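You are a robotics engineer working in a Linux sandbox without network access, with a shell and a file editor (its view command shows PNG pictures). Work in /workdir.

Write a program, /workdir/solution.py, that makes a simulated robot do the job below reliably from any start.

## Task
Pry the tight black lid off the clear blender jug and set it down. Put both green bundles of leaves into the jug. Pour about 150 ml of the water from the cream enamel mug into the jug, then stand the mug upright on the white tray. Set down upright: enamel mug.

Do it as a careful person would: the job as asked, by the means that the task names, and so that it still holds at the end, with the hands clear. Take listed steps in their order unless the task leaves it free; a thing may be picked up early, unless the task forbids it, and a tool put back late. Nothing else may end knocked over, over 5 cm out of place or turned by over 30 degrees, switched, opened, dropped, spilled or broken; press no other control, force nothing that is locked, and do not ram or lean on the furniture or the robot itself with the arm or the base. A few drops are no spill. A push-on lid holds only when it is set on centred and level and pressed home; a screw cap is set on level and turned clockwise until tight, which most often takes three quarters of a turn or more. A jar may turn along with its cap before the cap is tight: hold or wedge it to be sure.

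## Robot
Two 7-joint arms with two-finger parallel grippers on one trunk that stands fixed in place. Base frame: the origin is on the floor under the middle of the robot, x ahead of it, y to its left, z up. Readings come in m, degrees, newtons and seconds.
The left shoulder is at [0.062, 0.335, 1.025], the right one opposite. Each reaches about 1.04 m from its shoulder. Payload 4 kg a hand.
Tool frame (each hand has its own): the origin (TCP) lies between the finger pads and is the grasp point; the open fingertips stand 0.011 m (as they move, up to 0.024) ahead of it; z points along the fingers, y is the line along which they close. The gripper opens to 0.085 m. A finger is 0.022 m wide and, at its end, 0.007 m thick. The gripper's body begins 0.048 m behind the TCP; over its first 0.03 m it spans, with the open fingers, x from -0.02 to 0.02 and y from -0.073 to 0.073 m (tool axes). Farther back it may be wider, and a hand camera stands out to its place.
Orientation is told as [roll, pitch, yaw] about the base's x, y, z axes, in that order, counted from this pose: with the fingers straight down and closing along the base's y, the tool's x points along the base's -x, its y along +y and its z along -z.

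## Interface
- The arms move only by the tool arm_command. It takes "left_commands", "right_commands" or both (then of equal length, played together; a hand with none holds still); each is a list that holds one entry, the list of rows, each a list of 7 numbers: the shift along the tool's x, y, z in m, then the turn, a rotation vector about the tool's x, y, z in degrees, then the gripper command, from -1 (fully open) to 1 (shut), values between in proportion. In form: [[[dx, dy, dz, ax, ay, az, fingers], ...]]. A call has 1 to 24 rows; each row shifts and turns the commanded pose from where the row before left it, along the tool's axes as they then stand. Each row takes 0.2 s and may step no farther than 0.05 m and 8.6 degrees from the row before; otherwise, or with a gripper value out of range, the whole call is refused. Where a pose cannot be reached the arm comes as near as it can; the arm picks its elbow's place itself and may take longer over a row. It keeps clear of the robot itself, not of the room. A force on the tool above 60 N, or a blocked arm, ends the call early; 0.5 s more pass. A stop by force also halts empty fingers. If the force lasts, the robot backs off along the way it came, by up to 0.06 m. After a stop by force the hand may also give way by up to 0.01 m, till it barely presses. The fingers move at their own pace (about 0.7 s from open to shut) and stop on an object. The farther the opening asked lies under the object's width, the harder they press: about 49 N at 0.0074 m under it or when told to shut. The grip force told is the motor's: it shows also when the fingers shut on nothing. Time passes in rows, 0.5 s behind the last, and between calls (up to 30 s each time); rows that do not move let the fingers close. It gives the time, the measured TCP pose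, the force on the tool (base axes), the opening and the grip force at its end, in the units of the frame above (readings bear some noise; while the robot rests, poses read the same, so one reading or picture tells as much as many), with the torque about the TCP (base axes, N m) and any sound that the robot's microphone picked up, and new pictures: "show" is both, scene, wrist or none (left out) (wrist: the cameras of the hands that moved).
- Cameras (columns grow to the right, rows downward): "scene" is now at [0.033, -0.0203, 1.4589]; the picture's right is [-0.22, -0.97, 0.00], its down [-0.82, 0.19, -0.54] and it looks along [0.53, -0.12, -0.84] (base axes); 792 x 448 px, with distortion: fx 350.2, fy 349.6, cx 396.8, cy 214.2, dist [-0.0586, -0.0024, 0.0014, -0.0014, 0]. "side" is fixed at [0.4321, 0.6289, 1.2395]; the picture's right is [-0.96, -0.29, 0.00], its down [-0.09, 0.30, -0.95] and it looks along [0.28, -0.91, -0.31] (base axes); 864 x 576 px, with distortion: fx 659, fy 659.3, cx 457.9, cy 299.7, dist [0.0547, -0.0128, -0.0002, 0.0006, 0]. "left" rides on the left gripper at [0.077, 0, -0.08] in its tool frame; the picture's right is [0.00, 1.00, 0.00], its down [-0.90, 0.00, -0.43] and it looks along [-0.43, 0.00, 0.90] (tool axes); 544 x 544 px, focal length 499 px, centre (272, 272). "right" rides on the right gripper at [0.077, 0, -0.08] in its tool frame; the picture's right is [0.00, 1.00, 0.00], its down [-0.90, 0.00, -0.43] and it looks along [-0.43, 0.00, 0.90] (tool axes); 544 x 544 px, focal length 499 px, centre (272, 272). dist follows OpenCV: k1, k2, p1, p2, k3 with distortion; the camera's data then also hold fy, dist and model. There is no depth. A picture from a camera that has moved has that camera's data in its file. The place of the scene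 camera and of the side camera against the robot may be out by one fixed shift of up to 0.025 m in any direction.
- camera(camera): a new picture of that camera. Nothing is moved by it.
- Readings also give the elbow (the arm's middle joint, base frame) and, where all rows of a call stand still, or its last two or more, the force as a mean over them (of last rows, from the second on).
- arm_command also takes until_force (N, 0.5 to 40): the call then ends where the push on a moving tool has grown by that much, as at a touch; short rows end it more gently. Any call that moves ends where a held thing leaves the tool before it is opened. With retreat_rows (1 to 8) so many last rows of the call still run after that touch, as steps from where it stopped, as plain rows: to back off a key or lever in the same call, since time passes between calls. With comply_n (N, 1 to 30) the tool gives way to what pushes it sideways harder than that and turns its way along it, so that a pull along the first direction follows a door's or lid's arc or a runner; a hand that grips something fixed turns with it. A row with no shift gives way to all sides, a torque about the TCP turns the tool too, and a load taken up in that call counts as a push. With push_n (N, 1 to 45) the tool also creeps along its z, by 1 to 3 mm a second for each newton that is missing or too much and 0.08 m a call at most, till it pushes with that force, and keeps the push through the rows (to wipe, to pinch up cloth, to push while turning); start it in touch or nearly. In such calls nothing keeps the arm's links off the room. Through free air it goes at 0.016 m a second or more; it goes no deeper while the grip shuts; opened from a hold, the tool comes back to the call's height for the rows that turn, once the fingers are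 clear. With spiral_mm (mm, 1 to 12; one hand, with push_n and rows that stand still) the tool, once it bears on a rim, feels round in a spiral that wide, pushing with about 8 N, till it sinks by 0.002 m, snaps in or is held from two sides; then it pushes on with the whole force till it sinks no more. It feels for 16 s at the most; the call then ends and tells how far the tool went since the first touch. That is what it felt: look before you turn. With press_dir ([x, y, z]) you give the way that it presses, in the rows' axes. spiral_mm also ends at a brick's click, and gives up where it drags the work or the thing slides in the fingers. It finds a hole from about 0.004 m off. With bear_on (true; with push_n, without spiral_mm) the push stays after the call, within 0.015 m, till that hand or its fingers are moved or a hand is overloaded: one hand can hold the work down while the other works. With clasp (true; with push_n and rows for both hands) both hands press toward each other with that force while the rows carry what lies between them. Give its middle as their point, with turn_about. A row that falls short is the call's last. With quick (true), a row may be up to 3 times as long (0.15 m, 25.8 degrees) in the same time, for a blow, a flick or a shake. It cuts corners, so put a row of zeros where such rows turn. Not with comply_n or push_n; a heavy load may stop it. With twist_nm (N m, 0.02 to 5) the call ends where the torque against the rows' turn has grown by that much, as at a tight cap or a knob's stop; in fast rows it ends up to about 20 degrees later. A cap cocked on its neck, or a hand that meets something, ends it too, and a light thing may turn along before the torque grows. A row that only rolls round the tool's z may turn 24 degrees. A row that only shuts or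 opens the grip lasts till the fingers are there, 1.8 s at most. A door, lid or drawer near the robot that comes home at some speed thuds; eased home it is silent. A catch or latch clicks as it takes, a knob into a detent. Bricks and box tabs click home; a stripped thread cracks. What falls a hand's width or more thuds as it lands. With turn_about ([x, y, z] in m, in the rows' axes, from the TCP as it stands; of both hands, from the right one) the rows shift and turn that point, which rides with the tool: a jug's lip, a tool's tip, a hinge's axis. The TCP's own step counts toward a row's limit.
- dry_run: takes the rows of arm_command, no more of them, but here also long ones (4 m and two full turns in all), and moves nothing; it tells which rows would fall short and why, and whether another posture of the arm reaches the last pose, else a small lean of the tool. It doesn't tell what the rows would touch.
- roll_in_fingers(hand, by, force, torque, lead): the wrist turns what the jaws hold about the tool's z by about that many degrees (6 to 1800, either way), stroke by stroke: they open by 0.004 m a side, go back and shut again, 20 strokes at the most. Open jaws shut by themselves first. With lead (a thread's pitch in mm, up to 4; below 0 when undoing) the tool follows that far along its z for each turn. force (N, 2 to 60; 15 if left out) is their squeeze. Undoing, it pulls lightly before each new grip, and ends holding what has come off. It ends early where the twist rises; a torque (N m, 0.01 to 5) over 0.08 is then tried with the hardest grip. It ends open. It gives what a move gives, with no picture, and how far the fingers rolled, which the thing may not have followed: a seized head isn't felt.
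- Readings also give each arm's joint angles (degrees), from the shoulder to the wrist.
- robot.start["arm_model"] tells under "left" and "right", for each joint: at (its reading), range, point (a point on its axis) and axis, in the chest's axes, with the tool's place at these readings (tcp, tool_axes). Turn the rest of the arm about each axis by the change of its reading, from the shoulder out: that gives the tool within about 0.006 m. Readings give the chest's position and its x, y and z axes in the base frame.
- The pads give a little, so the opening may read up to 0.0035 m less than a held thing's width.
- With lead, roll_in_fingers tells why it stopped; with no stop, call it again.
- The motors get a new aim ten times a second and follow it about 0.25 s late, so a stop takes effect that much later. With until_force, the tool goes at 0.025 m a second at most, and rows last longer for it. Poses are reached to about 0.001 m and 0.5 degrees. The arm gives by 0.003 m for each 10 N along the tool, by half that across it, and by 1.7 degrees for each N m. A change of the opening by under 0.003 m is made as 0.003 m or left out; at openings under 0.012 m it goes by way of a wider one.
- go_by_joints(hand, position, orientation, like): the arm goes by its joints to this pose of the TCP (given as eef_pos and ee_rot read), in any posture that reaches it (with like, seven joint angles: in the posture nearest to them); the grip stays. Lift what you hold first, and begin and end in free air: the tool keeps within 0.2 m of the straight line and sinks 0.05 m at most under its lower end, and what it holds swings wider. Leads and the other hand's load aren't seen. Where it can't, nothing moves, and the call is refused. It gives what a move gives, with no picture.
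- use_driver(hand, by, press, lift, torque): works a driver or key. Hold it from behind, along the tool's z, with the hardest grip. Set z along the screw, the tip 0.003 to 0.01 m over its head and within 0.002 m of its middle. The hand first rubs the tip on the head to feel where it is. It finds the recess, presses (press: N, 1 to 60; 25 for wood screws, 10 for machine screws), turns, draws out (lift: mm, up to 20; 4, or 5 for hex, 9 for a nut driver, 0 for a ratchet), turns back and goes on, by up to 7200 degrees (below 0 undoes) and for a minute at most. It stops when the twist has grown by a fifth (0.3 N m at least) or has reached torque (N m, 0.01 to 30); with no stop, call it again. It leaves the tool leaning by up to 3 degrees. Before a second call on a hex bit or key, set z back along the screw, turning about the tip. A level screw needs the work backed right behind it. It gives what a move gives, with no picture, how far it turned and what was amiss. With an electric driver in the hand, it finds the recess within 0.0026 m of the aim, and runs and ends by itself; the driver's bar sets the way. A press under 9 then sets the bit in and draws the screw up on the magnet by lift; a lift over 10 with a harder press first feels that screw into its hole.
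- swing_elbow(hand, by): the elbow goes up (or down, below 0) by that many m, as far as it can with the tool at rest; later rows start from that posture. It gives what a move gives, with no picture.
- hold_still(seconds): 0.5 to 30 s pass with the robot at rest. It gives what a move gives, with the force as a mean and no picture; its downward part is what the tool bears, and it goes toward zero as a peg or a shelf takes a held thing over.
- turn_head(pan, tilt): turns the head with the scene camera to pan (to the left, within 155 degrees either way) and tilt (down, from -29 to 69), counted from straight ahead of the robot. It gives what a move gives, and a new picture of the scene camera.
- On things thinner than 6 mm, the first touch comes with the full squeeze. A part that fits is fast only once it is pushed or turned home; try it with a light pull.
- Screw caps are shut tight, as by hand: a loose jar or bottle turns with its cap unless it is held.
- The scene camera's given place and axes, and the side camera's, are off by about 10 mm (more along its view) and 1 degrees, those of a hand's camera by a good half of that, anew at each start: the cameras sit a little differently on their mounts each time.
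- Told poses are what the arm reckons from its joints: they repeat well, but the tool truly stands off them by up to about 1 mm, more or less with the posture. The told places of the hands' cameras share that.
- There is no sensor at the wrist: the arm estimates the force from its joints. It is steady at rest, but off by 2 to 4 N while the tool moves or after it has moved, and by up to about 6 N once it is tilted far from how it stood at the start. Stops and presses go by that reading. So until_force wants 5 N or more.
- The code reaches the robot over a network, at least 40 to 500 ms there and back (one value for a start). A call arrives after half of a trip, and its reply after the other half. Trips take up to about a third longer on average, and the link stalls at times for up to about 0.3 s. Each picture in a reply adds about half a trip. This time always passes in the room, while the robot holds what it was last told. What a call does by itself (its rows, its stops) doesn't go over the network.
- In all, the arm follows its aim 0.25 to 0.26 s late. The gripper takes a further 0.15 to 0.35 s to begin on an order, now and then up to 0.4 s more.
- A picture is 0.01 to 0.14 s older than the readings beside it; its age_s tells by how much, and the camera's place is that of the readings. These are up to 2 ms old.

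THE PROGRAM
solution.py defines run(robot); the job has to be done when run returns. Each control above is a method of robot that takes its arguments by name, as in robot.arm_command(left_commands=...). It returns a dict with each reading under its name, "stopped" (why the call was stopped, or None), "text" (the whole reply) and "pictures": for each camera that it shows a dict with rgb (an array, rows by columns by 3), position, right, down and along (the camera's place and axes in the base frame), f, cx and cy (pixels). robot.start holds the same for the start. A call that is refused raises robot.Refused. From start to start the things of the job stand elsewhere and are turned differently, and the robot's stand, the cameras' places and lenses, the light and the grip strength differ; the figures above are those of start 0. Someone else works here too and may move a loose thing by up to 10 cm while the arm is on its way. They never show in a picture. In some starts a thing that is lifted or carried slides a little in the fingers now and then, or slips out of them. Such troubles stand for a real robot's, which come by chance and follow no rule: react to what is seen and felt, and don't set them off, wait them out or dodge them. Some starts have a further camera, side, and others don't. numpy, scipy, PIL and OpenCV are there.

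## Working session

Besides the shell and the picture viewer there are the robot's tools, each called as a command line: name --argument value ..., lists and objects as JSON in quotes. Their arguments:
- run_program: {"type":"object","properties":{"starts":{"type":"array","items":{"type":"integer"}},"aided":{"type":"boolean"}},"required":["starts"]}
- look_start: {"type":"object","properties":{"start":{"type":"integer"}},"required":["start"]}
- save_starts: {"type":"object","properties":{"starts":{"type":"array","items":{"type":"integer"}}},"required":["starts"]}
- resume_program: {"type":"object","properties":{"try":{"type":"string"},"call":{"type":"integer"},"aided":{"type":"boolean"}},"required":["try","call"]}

Start 0 reads:
time_s: 0.0
left_eef_pos: [0.4557, 0.0587, 1.1562]
left_ee_rot: [0.0, 0.0, 0.0]
left_ft_force: [0.0, 0.0, 0.0]
left_ft_torque: [0.0, 0.0, 0.0]
left_finger_gap: 0.0852
left_grip_force: 0.0
left_joint angles: [27.7, 24.5, -12.3, 55.5, 5.1, 100.4, 142.1]
left_elbow: [0.216, 0.2539, 1.408]
right_eef_pos: [0.3704, -0.2725, 1.1562]
right_ee_rot: [0.0, 0.0, 0.0]
right_ft_force: [0.0, 0.0, 0.0]
right_ft_torque: [0.0, 0.0, 0.0]
right_finger_gap: 0.0852
right_grip_force: 0.1
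right_joint angles: [-53.1, 31.1, -107.6, 84.6, 30.4, 103.6, 130.6]
right_elbow: [0.176, -0.508, 1.388]
chest position: [-0.0, -0.0001, 1.0248]
chest axes: [[1.0, 0.0, 0.0], [0.0, 1.0, 0.0], [0.0, 0.0, 1.0]]
head pan, tilt: [-12.9, 57.3]
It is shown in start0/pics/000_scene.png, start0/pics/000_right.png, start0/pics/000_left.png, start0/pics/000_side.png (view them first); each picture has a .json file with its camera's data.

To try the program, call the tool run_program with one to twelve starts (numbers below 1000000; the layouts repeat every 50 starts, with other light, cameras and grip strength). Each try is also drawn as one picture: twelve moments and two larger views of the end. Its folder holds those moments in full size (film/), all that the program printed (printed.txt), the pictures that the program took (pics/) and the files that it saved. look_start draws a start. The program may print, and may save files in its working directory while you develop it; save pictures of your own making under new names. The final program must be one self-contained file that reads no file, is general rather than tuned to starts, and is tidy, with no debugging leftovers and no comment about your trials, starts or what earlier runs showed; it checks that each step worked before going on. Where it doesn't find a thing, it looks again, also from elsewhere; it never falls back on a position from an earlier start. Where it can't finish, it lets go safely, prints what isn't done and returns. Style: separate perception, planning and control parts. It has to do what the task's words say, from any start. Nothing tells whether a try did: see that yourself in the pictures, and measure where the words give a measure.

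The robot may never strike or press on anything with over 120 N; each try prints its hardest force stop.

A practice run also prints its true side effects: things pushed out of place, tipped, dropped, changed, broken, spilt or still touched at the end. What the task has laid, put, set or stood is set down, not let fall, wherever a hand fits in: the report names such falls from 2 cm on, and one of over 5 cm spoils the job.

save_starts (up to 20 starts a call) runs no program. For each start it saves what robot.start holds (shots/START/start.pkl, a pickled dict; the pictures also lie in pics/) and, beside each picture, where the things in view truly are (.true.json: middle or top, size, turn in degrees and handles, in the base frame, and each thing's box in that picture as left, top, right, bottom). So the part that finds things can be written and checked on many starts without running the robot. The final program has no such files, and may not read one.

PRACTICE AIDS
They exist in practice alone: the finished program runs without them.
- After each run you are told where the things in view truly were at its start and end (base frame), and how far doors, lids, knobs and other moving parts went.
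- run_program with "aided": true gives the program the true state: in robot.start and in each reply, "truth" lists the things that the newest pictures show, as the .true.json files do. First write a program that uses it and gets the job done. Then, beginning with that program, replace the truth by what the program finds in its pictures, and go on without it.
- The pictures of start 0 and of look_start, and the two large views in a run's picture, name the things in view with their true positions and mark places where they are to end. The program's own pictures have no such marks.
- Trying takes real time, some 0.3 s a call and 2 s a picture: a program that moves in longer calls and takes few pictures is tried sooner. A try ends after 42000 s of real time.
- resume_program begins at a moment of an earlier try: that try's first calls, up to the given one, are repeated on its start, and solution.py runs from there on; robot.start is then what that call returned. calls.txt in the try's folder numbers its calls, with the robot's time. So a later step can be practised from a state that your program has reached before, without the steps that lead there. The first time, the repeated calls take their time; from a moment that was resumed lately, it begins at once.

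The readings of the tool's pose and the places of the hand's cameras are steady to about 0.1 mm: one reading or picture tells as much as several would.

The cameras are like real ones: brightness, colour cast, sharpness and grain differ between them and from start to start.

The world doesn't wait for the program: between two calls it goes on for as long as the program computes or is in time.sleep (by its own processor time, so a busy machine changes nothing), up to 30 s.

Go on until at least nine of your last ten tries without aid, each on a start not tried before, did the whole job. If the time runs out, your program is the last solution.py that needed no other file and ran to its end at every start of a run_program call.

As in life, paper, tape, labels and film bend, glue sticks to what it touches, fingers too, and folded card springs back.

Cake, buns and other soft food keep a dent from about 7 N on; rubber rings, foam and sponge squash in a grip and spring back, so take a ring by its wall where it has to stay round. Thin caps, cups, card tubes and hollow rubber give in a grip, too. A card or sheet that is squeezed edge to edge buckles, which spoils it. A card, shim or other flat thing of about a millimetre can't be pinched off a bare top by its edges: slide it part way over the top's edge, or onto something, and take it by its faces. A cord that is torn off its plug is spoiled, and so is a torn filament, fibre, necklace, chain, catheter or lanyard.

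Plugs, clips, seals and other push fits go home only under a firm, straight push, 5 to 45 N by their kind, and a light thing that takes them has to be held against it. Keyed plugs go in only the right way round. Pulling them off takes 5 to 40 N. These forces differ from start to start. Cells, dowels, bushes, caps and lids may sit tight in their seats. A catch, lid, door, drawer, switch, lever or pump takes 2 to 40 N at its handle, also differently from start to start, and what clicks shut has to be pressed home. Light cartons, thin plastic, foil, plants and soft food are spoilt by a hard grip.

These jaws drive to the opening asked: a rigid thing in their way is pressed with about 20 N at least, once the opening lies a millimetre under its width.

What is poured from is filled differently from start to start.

```bash
cd /workdir; ls -laR . | head -50; for f in start0/pics/*.json; do echo $f; cat $f; echo; done; nproc; free -g; python3 -c "import sys,numpy,scipy,cv2,PIL; print(sys.version,numpy.__version__,scipy.__version__,cv2.__version__,PIL.__version__)"; pip list 2>/dev/null
```

```text
.:
total 16
drwxr-xr-x  4 agent agent 4096 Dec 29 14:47 .
drwxr-xr-x 22 root  root  4096 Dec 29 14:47 ..
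drwxr-xr-x  2 agent agent 4096 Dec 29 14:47 pics
drwxr-xr-x  3 agent agent 4096 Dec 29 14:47 start0

./pics:
total 8
drwxr-xr-x 2 agent agent 4096 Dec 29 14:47 .
drwxr-xr-x 4 agent agent 4096 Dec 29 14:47 ..

./start0:
total 12
drwxr-xr-x 3 agent agent 4096 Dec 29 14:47 .
drwxr-xr-x 4 agent agent 4096 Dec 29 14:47 ..
drwxr-xr-x 2 agent agent 4096 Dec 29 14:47 pics

./start0/pics:
total 1816
drwxr-xr-x 2 agent agent   4096 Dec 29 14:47 .
drwxr-xr-x 3 agent agent   4096 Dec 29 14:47 ..
-rw-r--r-- 1 agent agent    195 Jan  1  1970 000_left.json
-rw-r--r-- 1 agent agent 320139 Jan  1  1970 000_left.png
-rw-r--r-- 1 agent agent    198 Jan  1  1970 000_right.json
-rw-r--r-- 1 agent agent 304364 Jan  1  1970 000_right.png
-rw-r--r-- 1 agent agent    279 Jan  1  1970 000_scene.json
-rw-r--r-- 1 agent agent 479613 Jan  1  1970 000_scene.png
-rw-r--r-- 1 agent agent    278 Jan  1  1970 000_side.json
-rw-r--r-- 1 agent agent 718810 Jan  1  1970 000_side.png
start0/pics/000_left.json
{"position": [0.38, 0.0588, 1.2362], "right": [0.0008, 1.0, -0.0007], "down": [0.9027, -0.0005, 0.4301], "along": [0.4301, -0.0009, -0.9027], "f": 499.3, "cx": 272.0, "cy": 272.0, "age_s": 0.013}
start0/pics/000_right.json
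{"position": [0.2933, -0.2725, 1.2361], "right": [0.0004, 1.0, -0.0001], "down": [0.9029, -0.0003, 0.4298], "along": [0.4298, -0.0003, -0.9029], "f": 499.3, "cx": 272.0, "cy": 272.0, "age_s": 0.023}
start0/pics/000_scene.json
{"position": [0.033, -0.0203, 1.4589], "right": [-0.2231, -0.9748, 0.0], "down": [-0.8203, 0.1877, -0.5403], "along": [0.5267, -0.1205, -0.8415], "f": 350.2, "cx": 396.8, "cy": 214.2, "fy": 349.6, "dist": [-0.0586, -0.0024, 0.0014, -0.0014, 0], "model": "radial", "age_s": 0.023}
start0/pics/000_side.json
{"position": [0.4321, 0.6289, 1.2395], "right": [-0.9565, -0.2916, 0.0], "down": [-0.0904, 0.2965, -0.9508], "along": [0.2773, -0.9094, -0.3099], "f": 659.0, "cx": 457.9, "cy": 299.7, "fy": 659.3, "dist": [0.0547, -0.0128, -0.0002, 0.0006, 0], "model": "radial", "age_s": 0.014}
2
               total        used        free      shared  buff/cache   available
Mem:               3           0           3           0           0           3
Swap:              0           0           0
3.13.15 (main, Aug  5 2026, 12:25:43) [GCC 15.3.0] 2.3.5 1.16.1 4.12.0 12.3.0
```

View /workdir/start0/pics/000_scene.png

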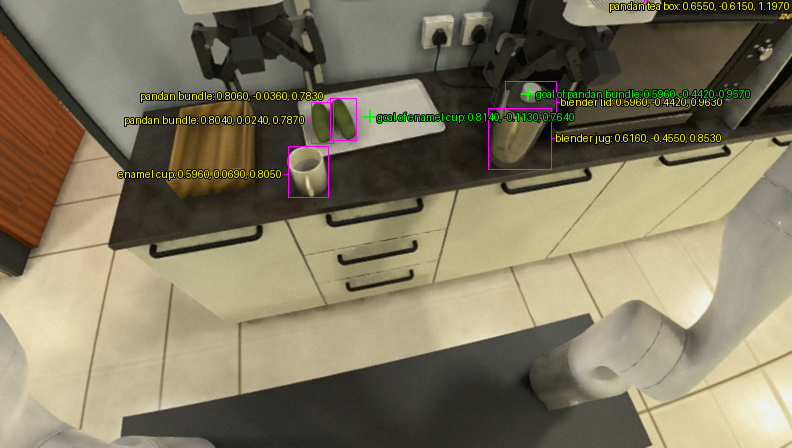

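View /workdir/start0/pics/000_side.png

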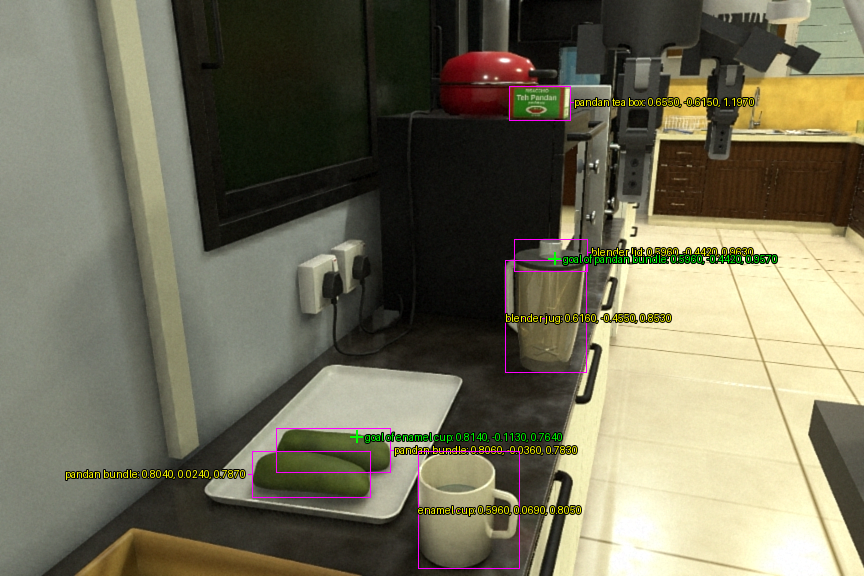

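View /workdir/start0/pics/000_left.png

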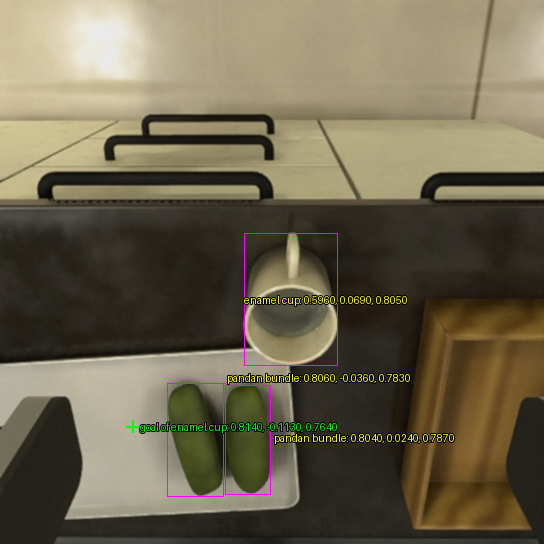

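View /workdir/start0/pics/000_right.png

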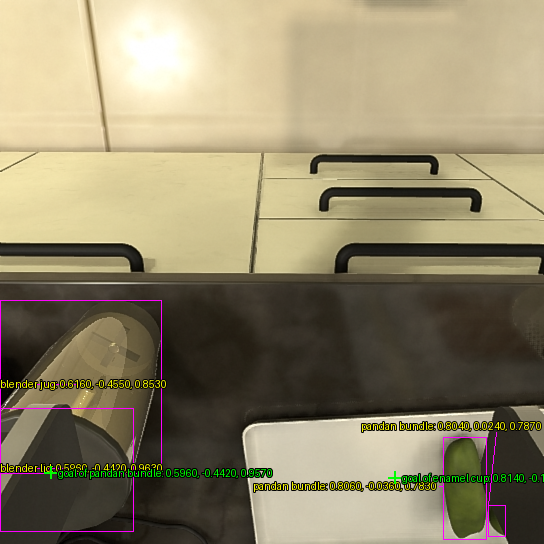

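save_starts --starts '[0,1,2,3,4,5,6,7,8,9,10,11,12,13,14,15,16,17,18,19]'

```text
shots/0: start.pkl, pics/000_scene.true.json, pics/000_right.true.json, pics/000_left.true.json, pics/000_side.true.json
shots/1: start.pkl, pics/000_scene.true.json, pics/000_right.true.json, pics/000_left.true.json, pics/000_side.true.json
shots/2: start.pkl, pics/000_scene.true.json, pics/000_right.true.json, pics/000_left.true.json, pics/000_side.true.json
shots/3: start.pkl, pics/000_scene.true.json, pics/000_right.true.json, pics/000_left.true.json, pics/000_side.true.json
shots/4: start.pkl, pics/000_scene.true.json, pics/000_right.true.json, pics/000_left.true.json, pics/000_side.true.json
shots/5: start.pkl, pics/000_scene.true.json, pics/000_right.true.json, pics/000_left.true.json, pics/000_side.true.json
shots/6: start.pkl, pics/000_scene.true.json, pics/000_right.true.json, pics/000_left.true.json, pics/000_side.true.json
shots/7: start.pkl, pics/000_scene.true.json, pics/000_right.true.json, pics/000_left.true.json, pics/000_side.true.json
shots/8: start.pkl, pics/000_scene.true.json, pics/000_right.true.json, pics/000_left.true.json, pics/000_side.true.json
shots/9: start.pkl, pics/000_scene.true.json, pics/000_right.true.json, pics/000_left.true.json, pics/000_side.true.json
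shots/10: start.pkl, pics/000_scene.true.json, pics/000_right.true.json, pics/000_left.true.json, pics/000_side.true.json
shots/11: start.pkl, pics/000_scene.true.json, pics/000_right.true.json, pics/000_left.true.json, pics/000_side.true.json
shots/12: start.pkl, pics/000_scene.true.json, pics/000_right.true.json, pics/000_left.true.json, pics/000_side.true.json
shots/13: start.pkl, pics/000_scene.true.json, pics/000_right.true.json, pics/000_left.true.json, pics/000_side.true.json
shots/14: start.pkl, pics/000_scene.true.json, pics/000_right.true.json, pics/000_left.true.json, pics/000_side.true.json
shots/15: start.pkl, pics/000_scene.true.json, pics/000_right.true.json, pics/000_left.true.json, pics/000_side.true.json
shots/16: start.pkl, pics/000_scene.true.json, pics/000_right.true.json, pics/000_left.true.json, pics/000_side.true.json
shots/17: start.pkl, pics/000_scene.true.json, pics/000_right.true.json, pics/000_left.true.json, pics/000_side.true.json
shots/18: start.pkl, pics/000_scene.true.json, pics/000_right.true.json, pics/000_left.true.json, pics/000_side.true.json
shots/19: start.pkl, pics/000_scene.true.json, pics/000_right.true.json, pics/000_left.true.json, pics/000_side.true.json
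```

```bash
cd /workdir; ls -R shots/0 shots/1; for f in shots/0/pics/*.true.json; do echo $f; cat $f; echo; done; python3 -c "
import pickle
s=pickle.load(open('shots/0/start.pkl','rb'))
for k,v in s.items():
    if k=='pictures':
        for c,p in v.items(): print(c,{a:(b if a!='rgb' else b.shape) for a,b in p.items()})
    else: print(k,':',v)
"
```

```text
shots/0:
pics
start.pkl

shots/0/pics:
000_left.json
000_left.png
000_left.true.json
000_right.json
000_right.png
000_right.true.json
000_scene.json
000_scene.png
000_scene.true.json
000_side.json
000_side.png
000_side.true.json

shots/1:
pics
start.pkl

shots/1/pics:
000_left.json
000_left.png
000_left.true.json
000_right.json
000_right.png
000_right.true.json
000_scene.json
000_scene.png
000_scene.true.json
000_side.json
000_side.png
000_side.true.json
shots/0/pics/000_left.true.json
{"time_s": 0.0, "things": [{"name": "blender jug", "centre": [0.616, -0.455, 0.853], "size": [0.165, 0.112, 0.185], "yaw": -33.0, "tilt": 0, "foot_top_z": [0.76, 0.945]}, {"name": "pandan bundle", "centre": [0.804, 0.024, 0.787], "size": [0.15, 0.05, 0.05], "yaw": -176.0, "tilt": 17, "foot_top_z": [0.754, 0.82], "box": [225, 385, 270, 494]}, {"name": "pandan bundle", "centre": [0.806, -0.036, 0.783], "size": [0.15, 0.05, 0.05], "yaw": -168.0, "tilt": 35, "foot_top_z": [0.74, 0.825], "box": [167, 383, 223, 496]}, {"name": "enamel cup", "centre": [0.596, 0.069, 0.805], "size": [0.108, 0.08, 0.09], "yaw": 178.0, "tilt": 0, "foot_top_z": [0.76, 0.85], "box": [244, 233, 337, 365]}, {"name": "draining tray", "top": [0.814, -0.113, 0.764], "size": [0.222, 0.362], "yaw": -176.0}, {"name": "blender lid", "centre": [0.596, -0.442, 0.963], "size": [0.122, 0.122, 0.036], "yaw": -33.0, "tilt": 0, "foot_top_z": [0.945, 0.981]}, {"name": "pandan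 tea box", "centre": [0.655, -0.615, 1.197], "size": [0.1, 0.06, 0.055], "yaw": 0.0, "tilt": 1, "foot_top_z": [1.169, 1.225]}]}
shots/0/pics/000_right.true.json
{"time_s": 0.0, "things": [{"name": "blender jug", "centre": [0.616, -0.455, 0.853], "size": [0.165, 0.112, 0.185], "yaw": -33.0, "tilt": 0, "foot_top_z": [0.76, 0.945], "box": [0, 300, 161, 473]}, {"name": "pandan bundle", "centre": [0.804, 0.024, 0.787], "size": [0.15, 0.05, 0.05], "yaw": -176.0, "tilt": 17, "foot_top_z": [0.754, 0.82], "box": [488, 505, 505, 536]}, {"name": "pandan bundle", "centre": [0.806, -0.036, 0.783], "size": [0.15, 0.05, 0.05], "yaw": -168.0, "tilt": 35, "foot_top_z": [0.74, 0.825], "box": [443, 437, 486, 539]}, {"name": "enamel cup", "centre": [0.596, 0.069, 0.805], "size": [0.108, 0.08, 0.09], "yaw": 178.0, "tilt": 0, "foot_top_z": [0.76, 0.85]}, {"name": "draining tray", "top": [0.814, -0.113, 0.764], "size": [0.222, 0.362], "yaw": -176.0}, {"name": "blender lid", "centre": [0.596, -0.442, 0.963], "size": [0.122, 0.122, 0.036], "yaw": -33.0, "tilt": 0, "foot_top_z": [0.945, 0.981], "box": [0, 408, 133, 531]}, {"name": "pandan tea box", "centre": [0.655, -0.615, 1.197], "size": [0.1, 0.06, 0.055], "yaw": 0.0, "tilt": 1, "foot_top_z": [1.169, 1.225]}]}
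shots/0/pics/000_scene.true.json
{"time_s": 0.0, "things": [{"name": "blender jug", "centre": [0.616, -0.455, 0.853], "size": [0.165, 0.112, 0.185], "yaw": -33.0, "tilt": 0, "foot_top_z": [0.76, 0.945], "box": [488, 108, 551, 169]}, {"name": "pandan bundle", "centre": [0.804, 0.024, 0.787], "size": [0.15, 0.05, 0.05], "yaw": -176.0, "tilt": 17, "foot_top_z": [0.754, 0.82], "box": [311, 102, 333, 143]}, {"name": "pandan bundle", "centre": [0.806, -0.036, 0.783], "size": [0.15, 0.05, 0.05], "yaw": -168.0, "tilt": 35, "foot_top_z": [0.74, 0.825], "box": [330, 98, 356, 140]}, {"name": "enamel cup", "centre": [0.596, 0.069, 0.805], "size": [0.108, 0.08, 0.09], "yaw": 178.0, "tilt": 0, "foot_top_z": [0.76, 0.85], "box": [288, 146, 328, 197]}, {"name": "draining tray", "top": [0.814, -0.113, 0.764], "size": [0.222, 0.362], "yaw": -176.0}, {"name": "blender lid", "centre": [0.596, -0.442, 0.963], "size": [0.122, 0.122, 0.036], "yaw": -33.0, "tilt": 0, "foot_top_z": [0.945, 0.981], "box": [505, 81, 556, 119]}, {"name": "pandan tea box", "centre": [0.655, -0.615, 1.197], "size": [0.1, 0.06, 0.055], "yaw": 0.0, "tilt": 1, "foot_top_z": [1.169, 1.225], "box": [617, -44, 675, -5]}]}
shots/0/pics/000_side.true.json
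{"time_s": 0.0, "things": [{"name": "blender jug", "centre": [0.616, -0.455, 0.853], "size": [0.165, 0.112, 0.185], "yaw": -33.0, "tilt": 0, "foot_top_z": [0.76, 0.945], "box": [505, 260, 586, 372]}, {"name": "pandan bundle", "centre": [0.804, 0.024, 0.787], "size": [0.15, 0.05, 0.05], "yaw": -176.0, "tilt": 17, "foot_top_z": [0.754, 0.82], "box": [252, 451, 370, 497]}, {"name": "pandan bundle", "centre": [0.806, -0.036, 0.783], "size": [0.15, 0.05, 0.05], "yaw": -168.0, "tilt": 35, "foot_top_z": [0.74, 0.825], "box": [276, 428, 390, 472]}, {"name": "enamel cup", "centre": [0.596, 0.069, 0.805], "size": [0.108, 0.08, 0.09], "yaw": 178.0, "tilt": 0, "foot_top_z": [0.76, 0.85], "box": [418, 451, 519, 568]}, {"name": "draining tray", "top": [0.814, -0.113, 0.764], "size": [0.222, 0.362], "yaw": -176.0}, {"name": "blender lid", "centre": [0.596, -0.442, 0.963], "size": [0.122, 0.122, 0.036], "yaw": -33.0, "tilt": 0, "foot_top_z": [0.945, 0.981], "box": [514, 239, 587, 271]}, {"name": "pandan tea box", "centre": [0.655, -0.615, 1.197], "size": [0.1, 0.06, 0.055], "yaw": 0.0, "tilt": 1, "foot_top_z": [1.169, 1.225], "box": [509, 86, 570, 120]}]}
stopped : None
text : time_s: 0.0
left_eef_pos: [0.4557, 0.0587, 1.1562]
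left_ee_rot: [0.0, 0.0, 0.0]
left_ft_force: [0.0, 0.0, 0.0]
left_ft_torque: [0.0, 0.0, 0.0]
left_finger_gap: 0.0852
left_grip_force: 0.0
left_joint angles: [27.7, 24.5, -12.3, 55.5, 5.1, 100.4, 142.1]
left_elbow: [0.216, 0.2539, 1.408]
right_eef_pos: [0.3704, -0.2725, 1.1562]
right_ee_rot: [0.0, 0.0, 0.0]
right_ft_force: [0.0, 0.0, 0.0]
right_ft_torque: [0.0, 0.0, 0.0]
right_finger_gap: 0.0852
right_grip_force: 0.1
right_joint angles: [-53.1, 31.1, -107.6, 84.6, 30.4, 103.6, 130.6]
right_elbow: [0.176, -0.508, 1.388]
chest position: [-0.0, -0.0001, 1.0248]
chest axes: [[1.0, 0.0, 0.0], [0.0, 1.0, 0.0], [0.0, 0.0, 1.0]]
head pan, tilt: [-12.9, 57.3]
time_s : 0.0
left_eef_pos : [0.4557, 0.0587, 1.1562]
left_ee_rot : [0.0, 0.0, 0.0]
left_ft_force : [0.0, 0.0, 0.0]
left_ft_torque : [0.0, 0.0, 0.0]
left_finger_gap : 0.0852
left_grip_force : 0.0
left_joint angles : [27.7, 24.5, -12.3, 55.5, 5.1, 100.4, 142.1]
left_elbow : [0.216, 0.2539, 1.408]
right_eef_pos : [0.3704, -0.2725, 1.1562]
right_ee_rot : [0.0, 0.0, 0.0]
right_ft_force : [0.0, 0.0, 0.0]
right_ft_torque : [0.0, 0.0, 0.0]
right_finger_gap : 0.0852
right_grip_force : 0.1
right_joint angles : [-53.1, 31.1, -107.6, 84.6, 30.4, 103.6, 130.6]
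right_elbow : [0.176, -0.508, 1.388]
chest position : [-0.0, -0.0001, 1.0248]
chest axes : [[1.0, 0.0, 0.0], [0.0, 1.0, 0.0], [0.0, 0.0, 1.0]]
head pan, tilt : [-12.9, 57.3]
scene {'position': array([ 0.033 , -0.0203,  1.4589]), 'right': array([-0.2231, -0.9748,  0.    ]), 'down': array([-0.8203,  0.1877, -0.5403]), 'along': array([ 0.5267, -0.1205, -0.8415]), 'f': 350.2, 'cx': 396.8, 'cy': 214.2, 'fy': 349.6, 'dist': array([-0.0586, -0.0024,  0.0014, -0.0014,  0.    ]), 'model': 'radial', 'age_s': 0.023, 'rgb': (448, 792, 3)}
right {'position': array([ 0.2933, -0.2725,  1.2361]), 'right': array([ 4.e-04,  1.e+00, -1.e-04]), 'down': array([ 9.029e-01, -3.000e-04,  4.298e-01]), 'along': array([ 4.298e-01, -3.000e-04, -9.029e-01]), 'f': 499.3, 'cx': 272.0, 'cy': 272.0, 'age_s': 0.023, 'rgb': (544, 544, 3)}
left {'position': array([0.38  , 0.0588, 1.2362]), 'right': array([ 8.e-04,  1.e+00, -7.e-04]), 'down': array([ 9.027e-01, -5.000e-04,  4.301e-01]), 'along': array([ 4.301e-01, -9.000e-04, -9.027e-01]), 'f': 499.3, 'cx': 272.0, 'cy': 272.0, 'age_s': 0.013, 'rgb': (544, 544, 3)}
side {'position': array([0.4321, 0.6289, 1.2395]), 'right': array([-0.9565, -0.2916,  0.    ]), 'down': array([-0.0904,  0.2965, -0.9508]), 'along': array([ 0.2773, -0.9094, -0.3099]), 'f': 659.0, 'cx': 457.9, 'cy': 299.7, 'fy': 659.3, 'dist': array([ 0.0547, -0.0128, -0.0002,  0.0006,  0.    ]), 'model': 'radial', 'age_s': 0.014, 'rgb': (576, 864, 3)}
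arm_model : {'left': {'at': [27.68, 24.54, -12.28, 55.47, 5.12, 100.43, 142.07], 'range': [[-175.0, 175.0], [-126.0, 126.0], [-175.0, 175.0], [2.0, 145.0], [-175.0, 175.0], [-117.0, 117.0], [-175.0, 175.0]], 'point': [[0.06, 0.33, -0.1284], [0.0625, 0.3348, 0.0], [0.1428, 0.2998, 0.1914], [0.2162, 0.2543, 0.3833], [0.3739, 0.1233, 0.4217], [0.456, 0.0591, 0.4409], [0.4558, 0.0589, 0.2734]], 'axis': [[0.0, 0.0, -1.0], [0.4645, 0.8856, 0.0], [0.3678, -0.1929, 0.9097], [0.6252, 0.7755, -0.0883], [0.7756, -0.6046, 0.1813], [0.6149, 0.7886, -0.0005], [-0.0001, -0.0006, -1.0]], 'slides': [False, False, False, False, False, False, False], 'tcp': [0.4558, 0.0588, 0.1314], 'tool_axes': [[-1.0, 0.0002, 0.0001], [0.0002, 1.0, -0.0006], [-0.0001, -0.0006, -1.0]]}, 'right': {'at': [-53.06, 31.07, -107.6, 84.64, 30.4, 103.62, 130.61], 'range': [[-175.0, 175.0], [-126.0, 126.0], [-175.0, 175.0], [2.0, 145.0], [-175.0, 175.0], [-117.0, 117.0], [-175.0, 175.0]], 'point': [[0.06, -0.33, -0.1284], [0.0557, -0.3332, 0.0], [0.1159, -0.4238, 0.1802], [0.1764, -0.5076, 0.3635], [0.3036, -0.3508, 0.4157], [0.3705, -0.2725, 0.4407], [0.3703, -0.2724, 0.2732]], 'axis': [[0.0, 0.0, 1.0], [0.7993, 0.601, 0.0], [-0.3102, 0.4125, -0.8565], [-0.7324, 0.4708, 0.4919], [-0.6325, -0.7379, -0.2354], [-0.7593, 0.6507, 0.0002], [0.0002, -0.0001, 1.0]], 'slides': [False, False, False, False, False, False, False], 'tcp': [0.3703, -0.2724, 0.1312], 'tool_axes': [[-1.0, -0.0001, 0.0002], [-0.0001, 1.0, 0.0001], [-0.0002, 0.0001, -1.0]]}}
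```

save_starts --starts '[20,21,22,23,24,25,26,27,28,29]'

```text
shots/20: start.pkl, pics/000_scene.true.json, pics/000_right.true.json, pics/000_left.true.json, pics/000_side.true.json
shots/21: start.pkl, pics/000_scene.true.json, pics/000_right.true.json, pics/000_left.true.json, pics/000_side.true.json
shots/22: start.pkl, pics/000_scene.true.json, pics/000_right.true.json, pics/000_left.true.json, pics/000_side.true.json
shots/23: start.pkl, pics/000_scene.true.json, pics/000_right.true.json, pics/000_left.true.json, pics/000_side.true.json
shots/24: start.pkl, pics/000_scene.true.json, pics/000_right.true.json, pics/000_left.true.json, pics/000_side.true.json
shots/25: start.pkl, pics/000_scene.true.json, pics/000_right.true.json, pics/000_left.true.json, pics/000_side.true.json
shots/26: start.pkl, pics/000_scene.true.json, pics/000_right.true.json, pics/000_left.true.json, pics/000_side.true.json
shots/27: start.pkl, pics/000_scene.true.json, pics/000_right.true.json, pics/000_left.true.json, pics/000_side.true.json
shots/28: start.pkl, pics/000_scene.true.json, pics/000_right.true.json, pics/000_left.true.json, pics/000_side.true.json
shots/29: start.pkl, pics/000_scene.true.json, pics/000_right.true.json, pics/000_left.true.json, pics/000_side.true.json
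```

```bash
cd /workdir; mkdir -p dev; cat > dev/summ.py <<'E'
import pickle,json,glob,sys,os
for n in range(50):
    if not os.path.exists(f'shots/{n}'): continue
    s=pickle.load(open(f'shots/{n}/start.pkl','rb'))
    T=json.load(open(f'shots/{n}/pics/000_scene.true.json'))['things']
    print(n,'side' in s['pictures'],s['left_eef_pos'],s['right_eef_pos'],s['head pan, tilt'],s['chest position'])
    for t in T:
        print('    ',t['name'],t.get('centre',t.get('top')),t['size'],t['yaw'],t.get('tilt'),t.get('foot_top_z'))
E
python3 dev/summ.py | head -170
```

```text
0 True [0.4557, 0.0587, 1.1562] [0.3704, -0.2725, 1.1562] [-12.9, 57.3] [-0.0, -0.0001, 1.0248]
     blender jug [0.616, -0.455, 0.853] [0.165, 0.112, 0.185] -33.0 0 [0.76, 0.945]
     pandan bundle [0.804, 0.024, 0.787] [0.15, 0.05, 0.05] -176.0 17 [0.754, 0.82]
     pandan bundle [0.806, -0.036, 0.783] [0.15, 0.05, 0.05] -168.0 35 [0.74, 0.825]
     enamel cup [0.596, 0.069, 0.805] [0.108, 0.08, 0.09] 178.0 0 [0.76, 0.85]
     draining tray [0.814, -0.113, 0.764] [0.222, 0.362] -176.0 None None
     blender lid [0.596, -0.442, 0.963] [0.122, 0.122, 0.036] -33.0 0 [0.945, 0.981]
     pandan tea box [0.655, -0.615, 1.197] [0.1, 0.06, 0.055] 0.0 1 [1.169, 1.225]
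1 True [0.3581, 0.1145, 1.1556] [0.419, -0.1904, 1.1563] [-10.8, 45.6] [-0.0001, -0.0, 1.0246]
     blender jug [0.684, -0.199, 0.853] [0.165, 0.112, 0.185] 26.0 0 [0.76, 0.945]
     pandan bundle [0.779, -0.018, 0.787] [0.15, 0.05, 0.05] -8.0 17 [0.754, 0.82]
     pandan bundle [0.79, 0.041, 0.783] [0.15, 0.05, 0.05] 0.0 35 [0.74, 0.825]
     enamel cup [0.579, 0.324, 0.805] [0.108, 0.08, 0.09] -5.0 0 [0.76, 0.85]
     draining tray [0.798, 0.118, 0.764] [0.222, 0.362] -8.0 None None
     blender lid [0.663, -0.209, 0.963] [0.122, 0.122, 0.036] 26.0 0 [0.945, 0.981]
     pandan tea box [0.655, -0.515, 1.197] [0.1, 0.06, 0.055] 0.0 1 [1.169, 1.225]Traceback (most recent call last):
  File "/workdir/dev/summ.py", line 8, in <module>
    print('    ',t['name'],t.get('centre',t.get('top')),t['size'],t['yaw'],t.get('tilt'),t.get('foot_top_z'))
                                                        ~^^^^^^^^
KeyError: 'size'
```

```bash
cd /workdir; cat > dev/summ.py <<'E'
import pickle,json,glob,sys,os
for n in range(50):
    if not os.path.exists(f'shots/{n}'): continue
    s=pickle.load(open(f'shots/{n}/start.pkl','rb'))
    T=json.load(open(f'shots/{n}/pics/000_scene.true.json'))['things']
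    print(n,'side' in s['pictures'],s['left_eef_pos'],s['right_eef_pos'],s['head pan, tilt'])
    o=[]
    for t in T:
        if 'size' not in t: o.append(str(t)); continue
        if t['name'] in('blender lid',): continue
        o.append(f"{t['name'][-6:]} {t.get('centre',t.get('top'))} {t['yaw']:.0f}")
    print('   ',' | '.join(o))
E
python3 dev/summ.py; python3 - <<'E'
import json,glob
S={}
for f in glob.glob('/workdir/shots/*/pics/000_scene.true.json'):
    for t in json.load(open(f))['things']:
        S.setdefault(t['name'],set()).add(str(t.get('size')))
print(S)
E
```

```text
0 True [0.4557, 0.0587, 1.1562] [0.3704, -0.2725, 1.1562] [-12.9, 57.3]
    er jug [0.616, -0.455, 0.853] -33 | bundle [0.804, 0.024, 0.787] -176 | bundle [0.806, -0.036, 0.783] -168 | el cup [0.596, 0.069, 0.805] 178 | g tray [0.814, -0.113, 0.764] -176 | ea box [0.655, -0.615, 1.197] 0
1 True [0.3581, 0.1145, 1.1556] [0.419, -0.1904, 1.1563] [-10.8, 45.6]
    er jug [0.684, -0.199, 0.853] 26 | bundle [0.779, -0.018, 0.787] -8 | bundle [0.79, 0.041, 0.783] 0 | el cup [0.579, 0.324, 0.805] -5 | g tray [0.798, 0.118, 0.764] -8 | ea box [0.655, -0.515, 1.197] 0 | {'name': 'blender rotor', 'centre': [0.663, -0.209, 0.783], 'moves': 'turns', 'axis': [0.0, 0.0, 1.0], 'pivot': [0.663, -0.209, 0.783], 'now': 0.0, 'shut_open': [0.0, 360.0], 'box': [413, 215, 430, 228]}
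2 True [0.4595, 0.0174, 1.1561] [0.3328, -0.3172, 1.1978] [-3.6, 49.4]
    er jug [0.857, -0.468, 0.853] 91 | bundle [0.732, 0.008, 0.787] -163 | bundle [0.747, -0.05, 0.783] -155 | el cup [0.684, 0.152, 0.805] 0 | g tray [0.772, -0.123, 0.764] -163
3 True [0.3738, 0.0455, 1.2226] [0.3807, -0.2575, 1.1561] [-20.9, 47.5]
    er jug [0.738, -0.347, 0.853] 172 | bundle [0.603, -0.047, 0.787] -95 | bundle [0.662, -0.055, 0.783] -87 | el cup [0.618, 0.151, 0.805] 8 | g tray [0.739, -0.059, 0.764] -95 | ea box [0.655, -0.565, 1.197] 0
4 True [0.3666, 0.0845, 1.1561] [0.2661, -0.613, 1.2071] [-14.1, 54.2]
    er jug [0.722, -0.35, 0.853] 63 | bundle [0.833, 0.035, 0.787] 100 | bundle [0.774, 0.027, 0.783] 108 | el cup [0.789, 0.25, 0.805] -84 | g tray [0.698, 0.011, 0.764] 100 | ea box [0.655, -0.615, 1.197] 0 | {'name': 'oven door', 'centre': [0.608, -0.796, 0.981], 'handles': [[0.564, -0.795, 1.138]], 'moves': 'turns', 'axis': [0.0, -1.0, 0.0], 'pivot': [0.609, -0.85, 0.79], 'now': 0.0, 'shut_open': [0.0, 88.0], 'box': [533, -10, 766, 164]}
5 True [0.3636, 0.0984, 1.2011] [0.3945, -0.2361, 1.1876] [-8.0, 42.0]
    er jug [0.692, -0.224, 0.853] 48 | bundle [0.551, 0.029, 0.787] -83 | bundle [0.61, 0.033, 0.783] -75 | el cup [0.837, 0.287, 0.805] -12 | g tray [0.687, 0.046, 0.764] -82 | ea box [0.655, -0.565, 1.197] 0
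6 True [0.4594, 0.0148, 1.1561] [0.3619, -0.4576, 1.156] [-11.0, 41.0]
    er jug [0.668, -0.452, 0.853] 84 | bundle [0.614, -0.182, 0.787] -89 | bundle [0.674, -0.184, 0.783] -81 | el cup [0.719, 0.087, 0.805] -108 | g tray [0.751, -0.179, 0.764] -89 | ea box [0.705, -0.615, 1.197] 0
7 True [0.3661, 0.0876, 1.1558] [0.3949, -0.2357, 1.156] [-11.0, 46.5]
    er jug [0.593, -0.424, 0.853] -115 | bundle [0.829, 0.07, 0.787] 115 | bundle [0.774, 0.048, 0.783] 123 | el cup [0.575, 0.277, 0.805] 85 | g tray [0.705, 0.012, 0.764] 115 | ea box [0.655, -0.565, 1.197] 0
8 True [0.455, 0.0635, 1.1562] [0.2285, -0.6319, 1.1559] [-20.2, 47.5]
    er jug [0.708, -0.441, 0.853] -172 | bundle [0.903, -0.087, 0.787] 101 | bundle [0.845, -0.095, 0.783] 109 | el cup [0.726, 0.162, 0.805] -59 | g tray [0.769, -0.113, 0.764] 101
9 True [0.3581, 0.1164, 1.1555] [0.4204, -0.1848, 1.156] [2.2, 41.8]
    er jug [0.635, -0.24, 0.853] 61 | bundle [0.673, 0.232, 0.787] -172 | bundle [0.678, 0.172, 0.783] -164 | el cup [0.582, 0.41, 0.805] 94 | g tray [0.691, 0.096, 0.764] -172 | ea box [0.655, -0.515, 1.197] 0 | {'name': 'blender rotor', 'centre': [0.623, -0.261, 0.783], 'moves': 'turns', 'axis': [0.0, 0.0, 1.0], 'pivot': [0.623, -0.261, 0.783], 'now': 0.0, 'shut_open': [0.0, 360.0], 'box': [525, 286, 551, 306]}
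10 True [0.355, 0.1221, 1.1554] [0.4108, -0.2067, 1.1563] [-8.1, 42.7]
    er jug [0.641, -0.188, 0.853] 30 | bundle [0.594, 0.108, 0.787] -87 | bundle [0.654, 0.108, 0.783] -79 | el cup [0.57, 0.325, 0.805] 0 | g tray [0.731, 0.116, 0.764] -86 | {'name': 'blender rotor', 'centre': [0.621, -0.2, 0.783], 'moves': 'turns', 'axis': [0.0, 0.0, 1.0], 'pivot': [0.621, -0.2, 0.783], 'now': 0.0, 'shut_open': [0.0, 360.0], 'box': [428, 253, 445, 268]} | ea box [0.655, -0.565, 1.197] 0
11 True [0.3608, 0.1066, 1.1561] [0.3251, -0.1895, 1.2331] [-7.5, 43.8]
    er jug [0.786, -0.264, 0.853] 120 | bundle [0.7, -0.097, 0.787] 0 | bundle [0.703, -0.038, 0.783] 8 | el cup [0.615, 0.296, 0.805] 8 | g tray [0.7, 0.04, 0.764] 0
12 True [0.3626, 0.1016, 1.1809] [0.2634, -0.6089, 1.1563] [-3.3, 51.1]
    er jug [0.724, -0.426, 0.853] 141 | bundle [0.693, 0.153, 0.787] 177 | bundle [0.687, 0.094, 0.783] -175 | el cup [0.579, 0.325, 0.805] 0 | g tray [0.686, 0.016, 0.764] 177 | ea box [0.655, -0.565, 1.197] 0 | {'name': 'oven door', 'centre': [0.608, -0.746, 0.981], 'handles': [[0.564, -0.745, 1.138]], 'moves': 'turns', 'axis': [0.0, -1.0, 0.0], 'pivot': [0.609, -0.8, 0.79], 'now': 0.0, 'shut_open': [0.0, 88.0], 'box': [571, 47, 826, 203]}
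13 True [0.3732, 0.0487, 1.2135] [0.3235, -0.3264, 1.2206] [-5.2, 52.6]
    er jug [0.668, -0.385, 0.853] 13 | bundle [0.663, -0.225, 0.787] 0 | bundle [0.665, -0.165, 0.783] 8 | el cup [0.61, 0.175, 0.805] 18 | g tray [0.662, -0.088, 0.764] 1 | ea box [0.655, -0.515, 1.197] 0
14 True [0.3719, 0.0536, 1.202] [0.2716, -0.6082, 1.156] [-8.2, 39.3]
    er jug [0.796, -0.357, 0.853] -99 | bundle [0.866, -0.066, 0.787] 51 | bundle [0.821, -0.027, 0.783] 59 | el cup [0.657, 0.336, 0.805] -83 | g tray [0.759, 0.019, 0.764] 52 | ea box [0.705, -0.565, 1.197] 0 | {'name': 'oven door', 'centre': [0.658, -0.746, 0.981], 'handles': [[0.614, -0.745, 1.138]], 'moves': 'turns', 'axis': [0.0, -1.0, 0.0], 'pivot': [0.659, -0.8, 0.79], 'now': 0.0, 'shut_open': [0.0, 88.0], 'box': [549, 107, 787, 263]}
15 True [0.3713, 0.0609, 1.1562] [0.2746, -0.6047, 1.2108] [-8.2, 41.3]
    er jug [0.692, -0.298, 0.853] -109 | bundle [0.615, -0.027, 0.787] -86 | bundle [0.675, -0.025, 0.783] -78 | el cup [0.651, 0.241, 0.805] 73 | g tray [0.752, -0.017, 0.764] -86 | ea box [0.655, -0.565, 1.197] 0 | {'name': 'oven door', 'centre': [0.608, -0.746, 0.981], 'handles': [[0.564, -0.745, 1.138]], 'moves': 'turns', 'axis': [0.0, -1.0, 0.0], 'pivot': [0.609, -0.8, 0.79], 'now': 0.0, 'shut_open': [0.0, 88.0], 'box': [549, 97, 784, 255]}
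16 True [0.4597, 0.0034, 1.156] [0.3461, -0.4184, 1.1786] [-27.4, 51.1]
    er jug [0.71, -0.507, 0.853] 8 | bundle [0.675, -0.021, 0.787] 168 | bundle [0.66, -0.079, 0.783] 176 | el cup [0.634, 0.125, 0.805] 0 | g tray [0.646, -0.155, 0.764] 168 | ea box [0.655, -0.615, 1.197] 0
17 True [0.4562, 0.0568, 1.1558] [0.364, -0.2809, 1.1843] [4.0, 53.1]
    er jug [0.61, -0.34, 0.853] 105 | bundle [0.858, -0.027, 0.787] 84 | bundle [0.799, -0.018, 0.783] 92 | el cup [0.739, 0.218, 0.805] -133 | g tray [0.722, -0.012, 0.764] 84 | ea box [0.655, -0.565, 1.197] 0
18 True [0.4597, 0.0066, 1.1849] [0.3564, -0.2906, 1.2199] [-0.9, 50.3]
    er jug [0.747, -0.429, 0.853] -135 | bundle [0.625, -0.126, 0.787] -98 | bundle [0.684, -0.137, 0.783] -90 | el cup [0.634, 0.2, 0.805] 0 | g tray [0.761, -0.145, 0.764] -98 | ea box [0.655, -0.615, 1.197] 0
19 True [0.4596, -0.0129, 1.1563] [0.384, -0.4415, 1.1558] [-16.1, 55.3]
    er jug [0.606, -0.432, 0.853] 142 | bundle [0.564, -0.113, 0.787] -99 | bundle [0.622, -0.124, 0.783] -91 | el cup [0.719, 0.086, 0.805] -16 | g tray [0.699, -0.133, 0.764] -98 | ea box [0.655, -0.565, 1.197] 0 | {'name': 'oven door', 'centre': [0.608, -0.746, 0.981], 'handles': [[0.564, -0.745, 1.138]], 'moves': 'turns', 'axis': [0.0, -1.0, 0.0], 'pivot': [0.609, -0.8, 0.79], 'now': 0.0, 'shut_open': [0.0, 88.0], 'box': [522, -41, 773, 153]} | {'name': 'blender rotor', 'centre': [0.624, -0.447, 0.783], 'moves': 'turns', 'axis': [0.0, 0.0, 1.0], 'pivot': [0.624, -0.447, 0.783], 'now': -0.0, 'shut_open': [0.0, 360.0], 'box': [489, 143, 510, 151]}
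20 True [0.3724, 0.052, 1.2011] [0.3601, -0.285, 1.1824] [-7.5, 50.2]
    er jug [0.703, -0.377, 0.853] -39 | bundle [0.647, 0.078, 0.787] -110 | bundle [0.702, 0.055, 0.783] -102 | el cup [0.592, 0.275, 0.805] 0 | g tray [0.776, 0.031, 0.764] -110 | ea box [0.655, -0.615, 1.197] 0
21 True [0.3717, 0.0577, 1.1557] [0.3616, -0.2838, 1.197] [-6.0, 41.0]
    er jug [0.623, -0.444, 0.853] -1 | bundle [0.812, -0.128, 0.787] 83 | bundle [0.753, -0.117, 0.783] 90 | el cup [0.827, 0.185, 0.805] -1 | g tray [0.676, -0.11, 0.764] 83 | ea box [0.655, -0.565, 1.197] 0
22 True [0.4558, 0.0628, 1.1563] [0.3865, -0.2486, 1.1562] [-21.3, 41.2]
    er jug [0.625, -0.399, 0.853] -3 | bundle [0.792, 0.015, 0.787] 149 | bundle [0.759, -0.035, 0.783] 157 | el cup [0.896, 0.208, 0.805] 21 | g tray [0.722, -0.103, 0.764] 149
23 True [0.3408, 0.1575, 1.2169] [0.4011, -0.2253, 1.1562] [0.7, 35.0]
    er jug [0.831, -0.238, 0.853] -8 | bundle [0.675, 0.125, 0.787] -88 | bundle [0.735, 0.124, 0.783] -80 | el cup [0.644, 0.325, 0.805] 0 | g tray [0.812, 0.13, 0.764] -88
24 True [0.3595, 0.1132, 1.1558] [0.3894, -0.2451, 1.1559] [2.9, 53.8]
    er jug [0.594, -0.276, 0.853] -175 | bundle [0.906, 0.008, 0.787] 102 | bundle [0.847, -0.002, 0.783] 110 | el cup [0.566, 0.255, 0.805] 87 | g tray [0.772, -0.021, 0.764] 102 | ea box [0.655, -0.515, 1.197] 0 | {'name': 'blender rotor', 'centre': [0.617, -0.274, 0.783], 'moves': 'turns', 'axis': [0.0, 0.0, 1.0], 'pivot': [0.617, -0.274, 0.783], 'now': -0.0, 'shut_open': [0.0, 360.0], 'box': [539, 173, 566, 194]}
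25 True [0.3707, 0.0675, 1.1554] [0.3918, -0.2407, 1.156] [-2.7, 41.3]
    er jug [0.665, -0.337, 0.853] 27 | bundle [0.648, -0.007, 0.787] -99 | bundle [0.706, -0.018, 0.783] -91 | el cup [0.703, 0.203, 0.805] -114 | g tray [0.783, -0.027, 0.764] -98 | ea box [0.655, -0.565, 1.197] 0
26 True [0.3623, 0.101, 1.1558] [0.3771, -0.2636, 1.1861] [-13.1, 52.0]
    er jug [0.724, -0.38, 0.853] -138 | bundle [0.804, -0.118, 0.787] 6 | bundle [0.8, -0.059, 0.783] 14 | el cup [0.62, 0.275, 0.805] 0 | g tray [0.789, 0.018, 0.764] 6
27 True [0.4597, -0.0093, 1.1561] [0.3312, -0.3187, 1.2161] [-5.0, 36.8]
    er jug [0.774, -0.425, 0.853] -151 | bundle [0.57, -0.121, 0.787] -105 | bundle [0.626, -0.14, 0.783] -97 | el cup [0.634, 0.176, 0.805] 0 | g tray [0.702, -0.157, 0.764] -105 | ea box [0.655, -0.615, 1.197] 0
28 True [0.4562, 0.0622, 1.1566] [0.321, -0.1962, 1.2026] [-5.2, 44.8]
    er jug [0.622, -0.389, 0.853] -49 | bundle [0.859, 0.026, 0.787] 91 | bundle [0.799, 0.028, 0.783] 98 | el cup [0.571, 0.325, 0.805] 0 | g tray [0.722, 0.024, 0.764] 91
29 True [0.3758, -0.0161, 1.2262] [0.3446, -0.3035, 1.2065] [-3.3, 41.6]
    er jug [0.583, -0.457, 0.853] 82 | bundle [0.646, -0.089, 0.787] -101 | bundle [0.704, -0.103, 0.783] -93 | el cup [0.634, 0.245, 0.805] 0 | g tray [0.781, -0.115, 0.764] -101 | ea box [0.655, -0.615, 1.197] 0
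{'blender jug': {'[0.165, 0.112, 0.185]'}, 'pandan bundle': {'[0.15, 0.05, 0.05]'}, 'enamel cup': {'[0.108, 0.08, 0.09]'}, 'draining tray': {'[0.222, 0.362]'}, 'pandan tea box': {'[0.1, 0.06, 0.055]'}, 'blender lid': {'[0.122, 0.122, 0.036]'}, 'blender rotor': {'None'}, 'oven door': {'None'}}
```

```bash
cd /workdir; cat > dev/mont.py <<'E'
import sys,cv2,numpy as np
def mont(files,cols,scale=1.0,labels=None):
    ims=[cv2.imread(f) if isinstance(f,str) else f for f in files]
    ims=[cv2.resize(i,None,fx=scale,fy=scale,interpolation=cv2.INTER_AREA if scale<1 else cv2.INTER_CUBIC) for i in ims]
    h=max(i.shape[0] for i in ims);w=max(i.shape[1] for i in ims)
    rows=(len(ims)+cols-1)//cols
    M=np.zeros((rows*h,cols*w,3),np.uint8)
    for k,i in enumerate(ims):
        i=i.copy()
        if labels: cv2.putText(i,str(labels[k]),(4,16),0,0.55,(0,255,255),2)
        M[k//cols*h:k//cols*h+i.shape[0],k%cols*w:k%cols*w+i.shape[1]]=i
    return M
if __name__=='__main__':
    out,cols,scale=sys.argv[1],int(sys.argv[2]),float(sys.argv[3])
    fs=sys.argv[4:]
    cv2.imwrite(out,mont(fs,cols,scale,[ '/'.join([f.split('/')[-3] if len(f.split('/'))>2 else '',f.split('/')[-1][:-4]]) for f in fs]))
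E
python3 dev/mont.py dev/m1.jpg 3 0.8 $(for i in 1 2 3 4 5 6 7 8 9 10 11 12; do echo shots/$i/pics/000_scene.png; done)
python3 dev/mont.py dev/m2.jpg 3 0.75 $(for i in 1 2 3 4 5 6 7 8 9; do echo shots/$i/pics/000_side.png; done)
```

```text
(no output)
```

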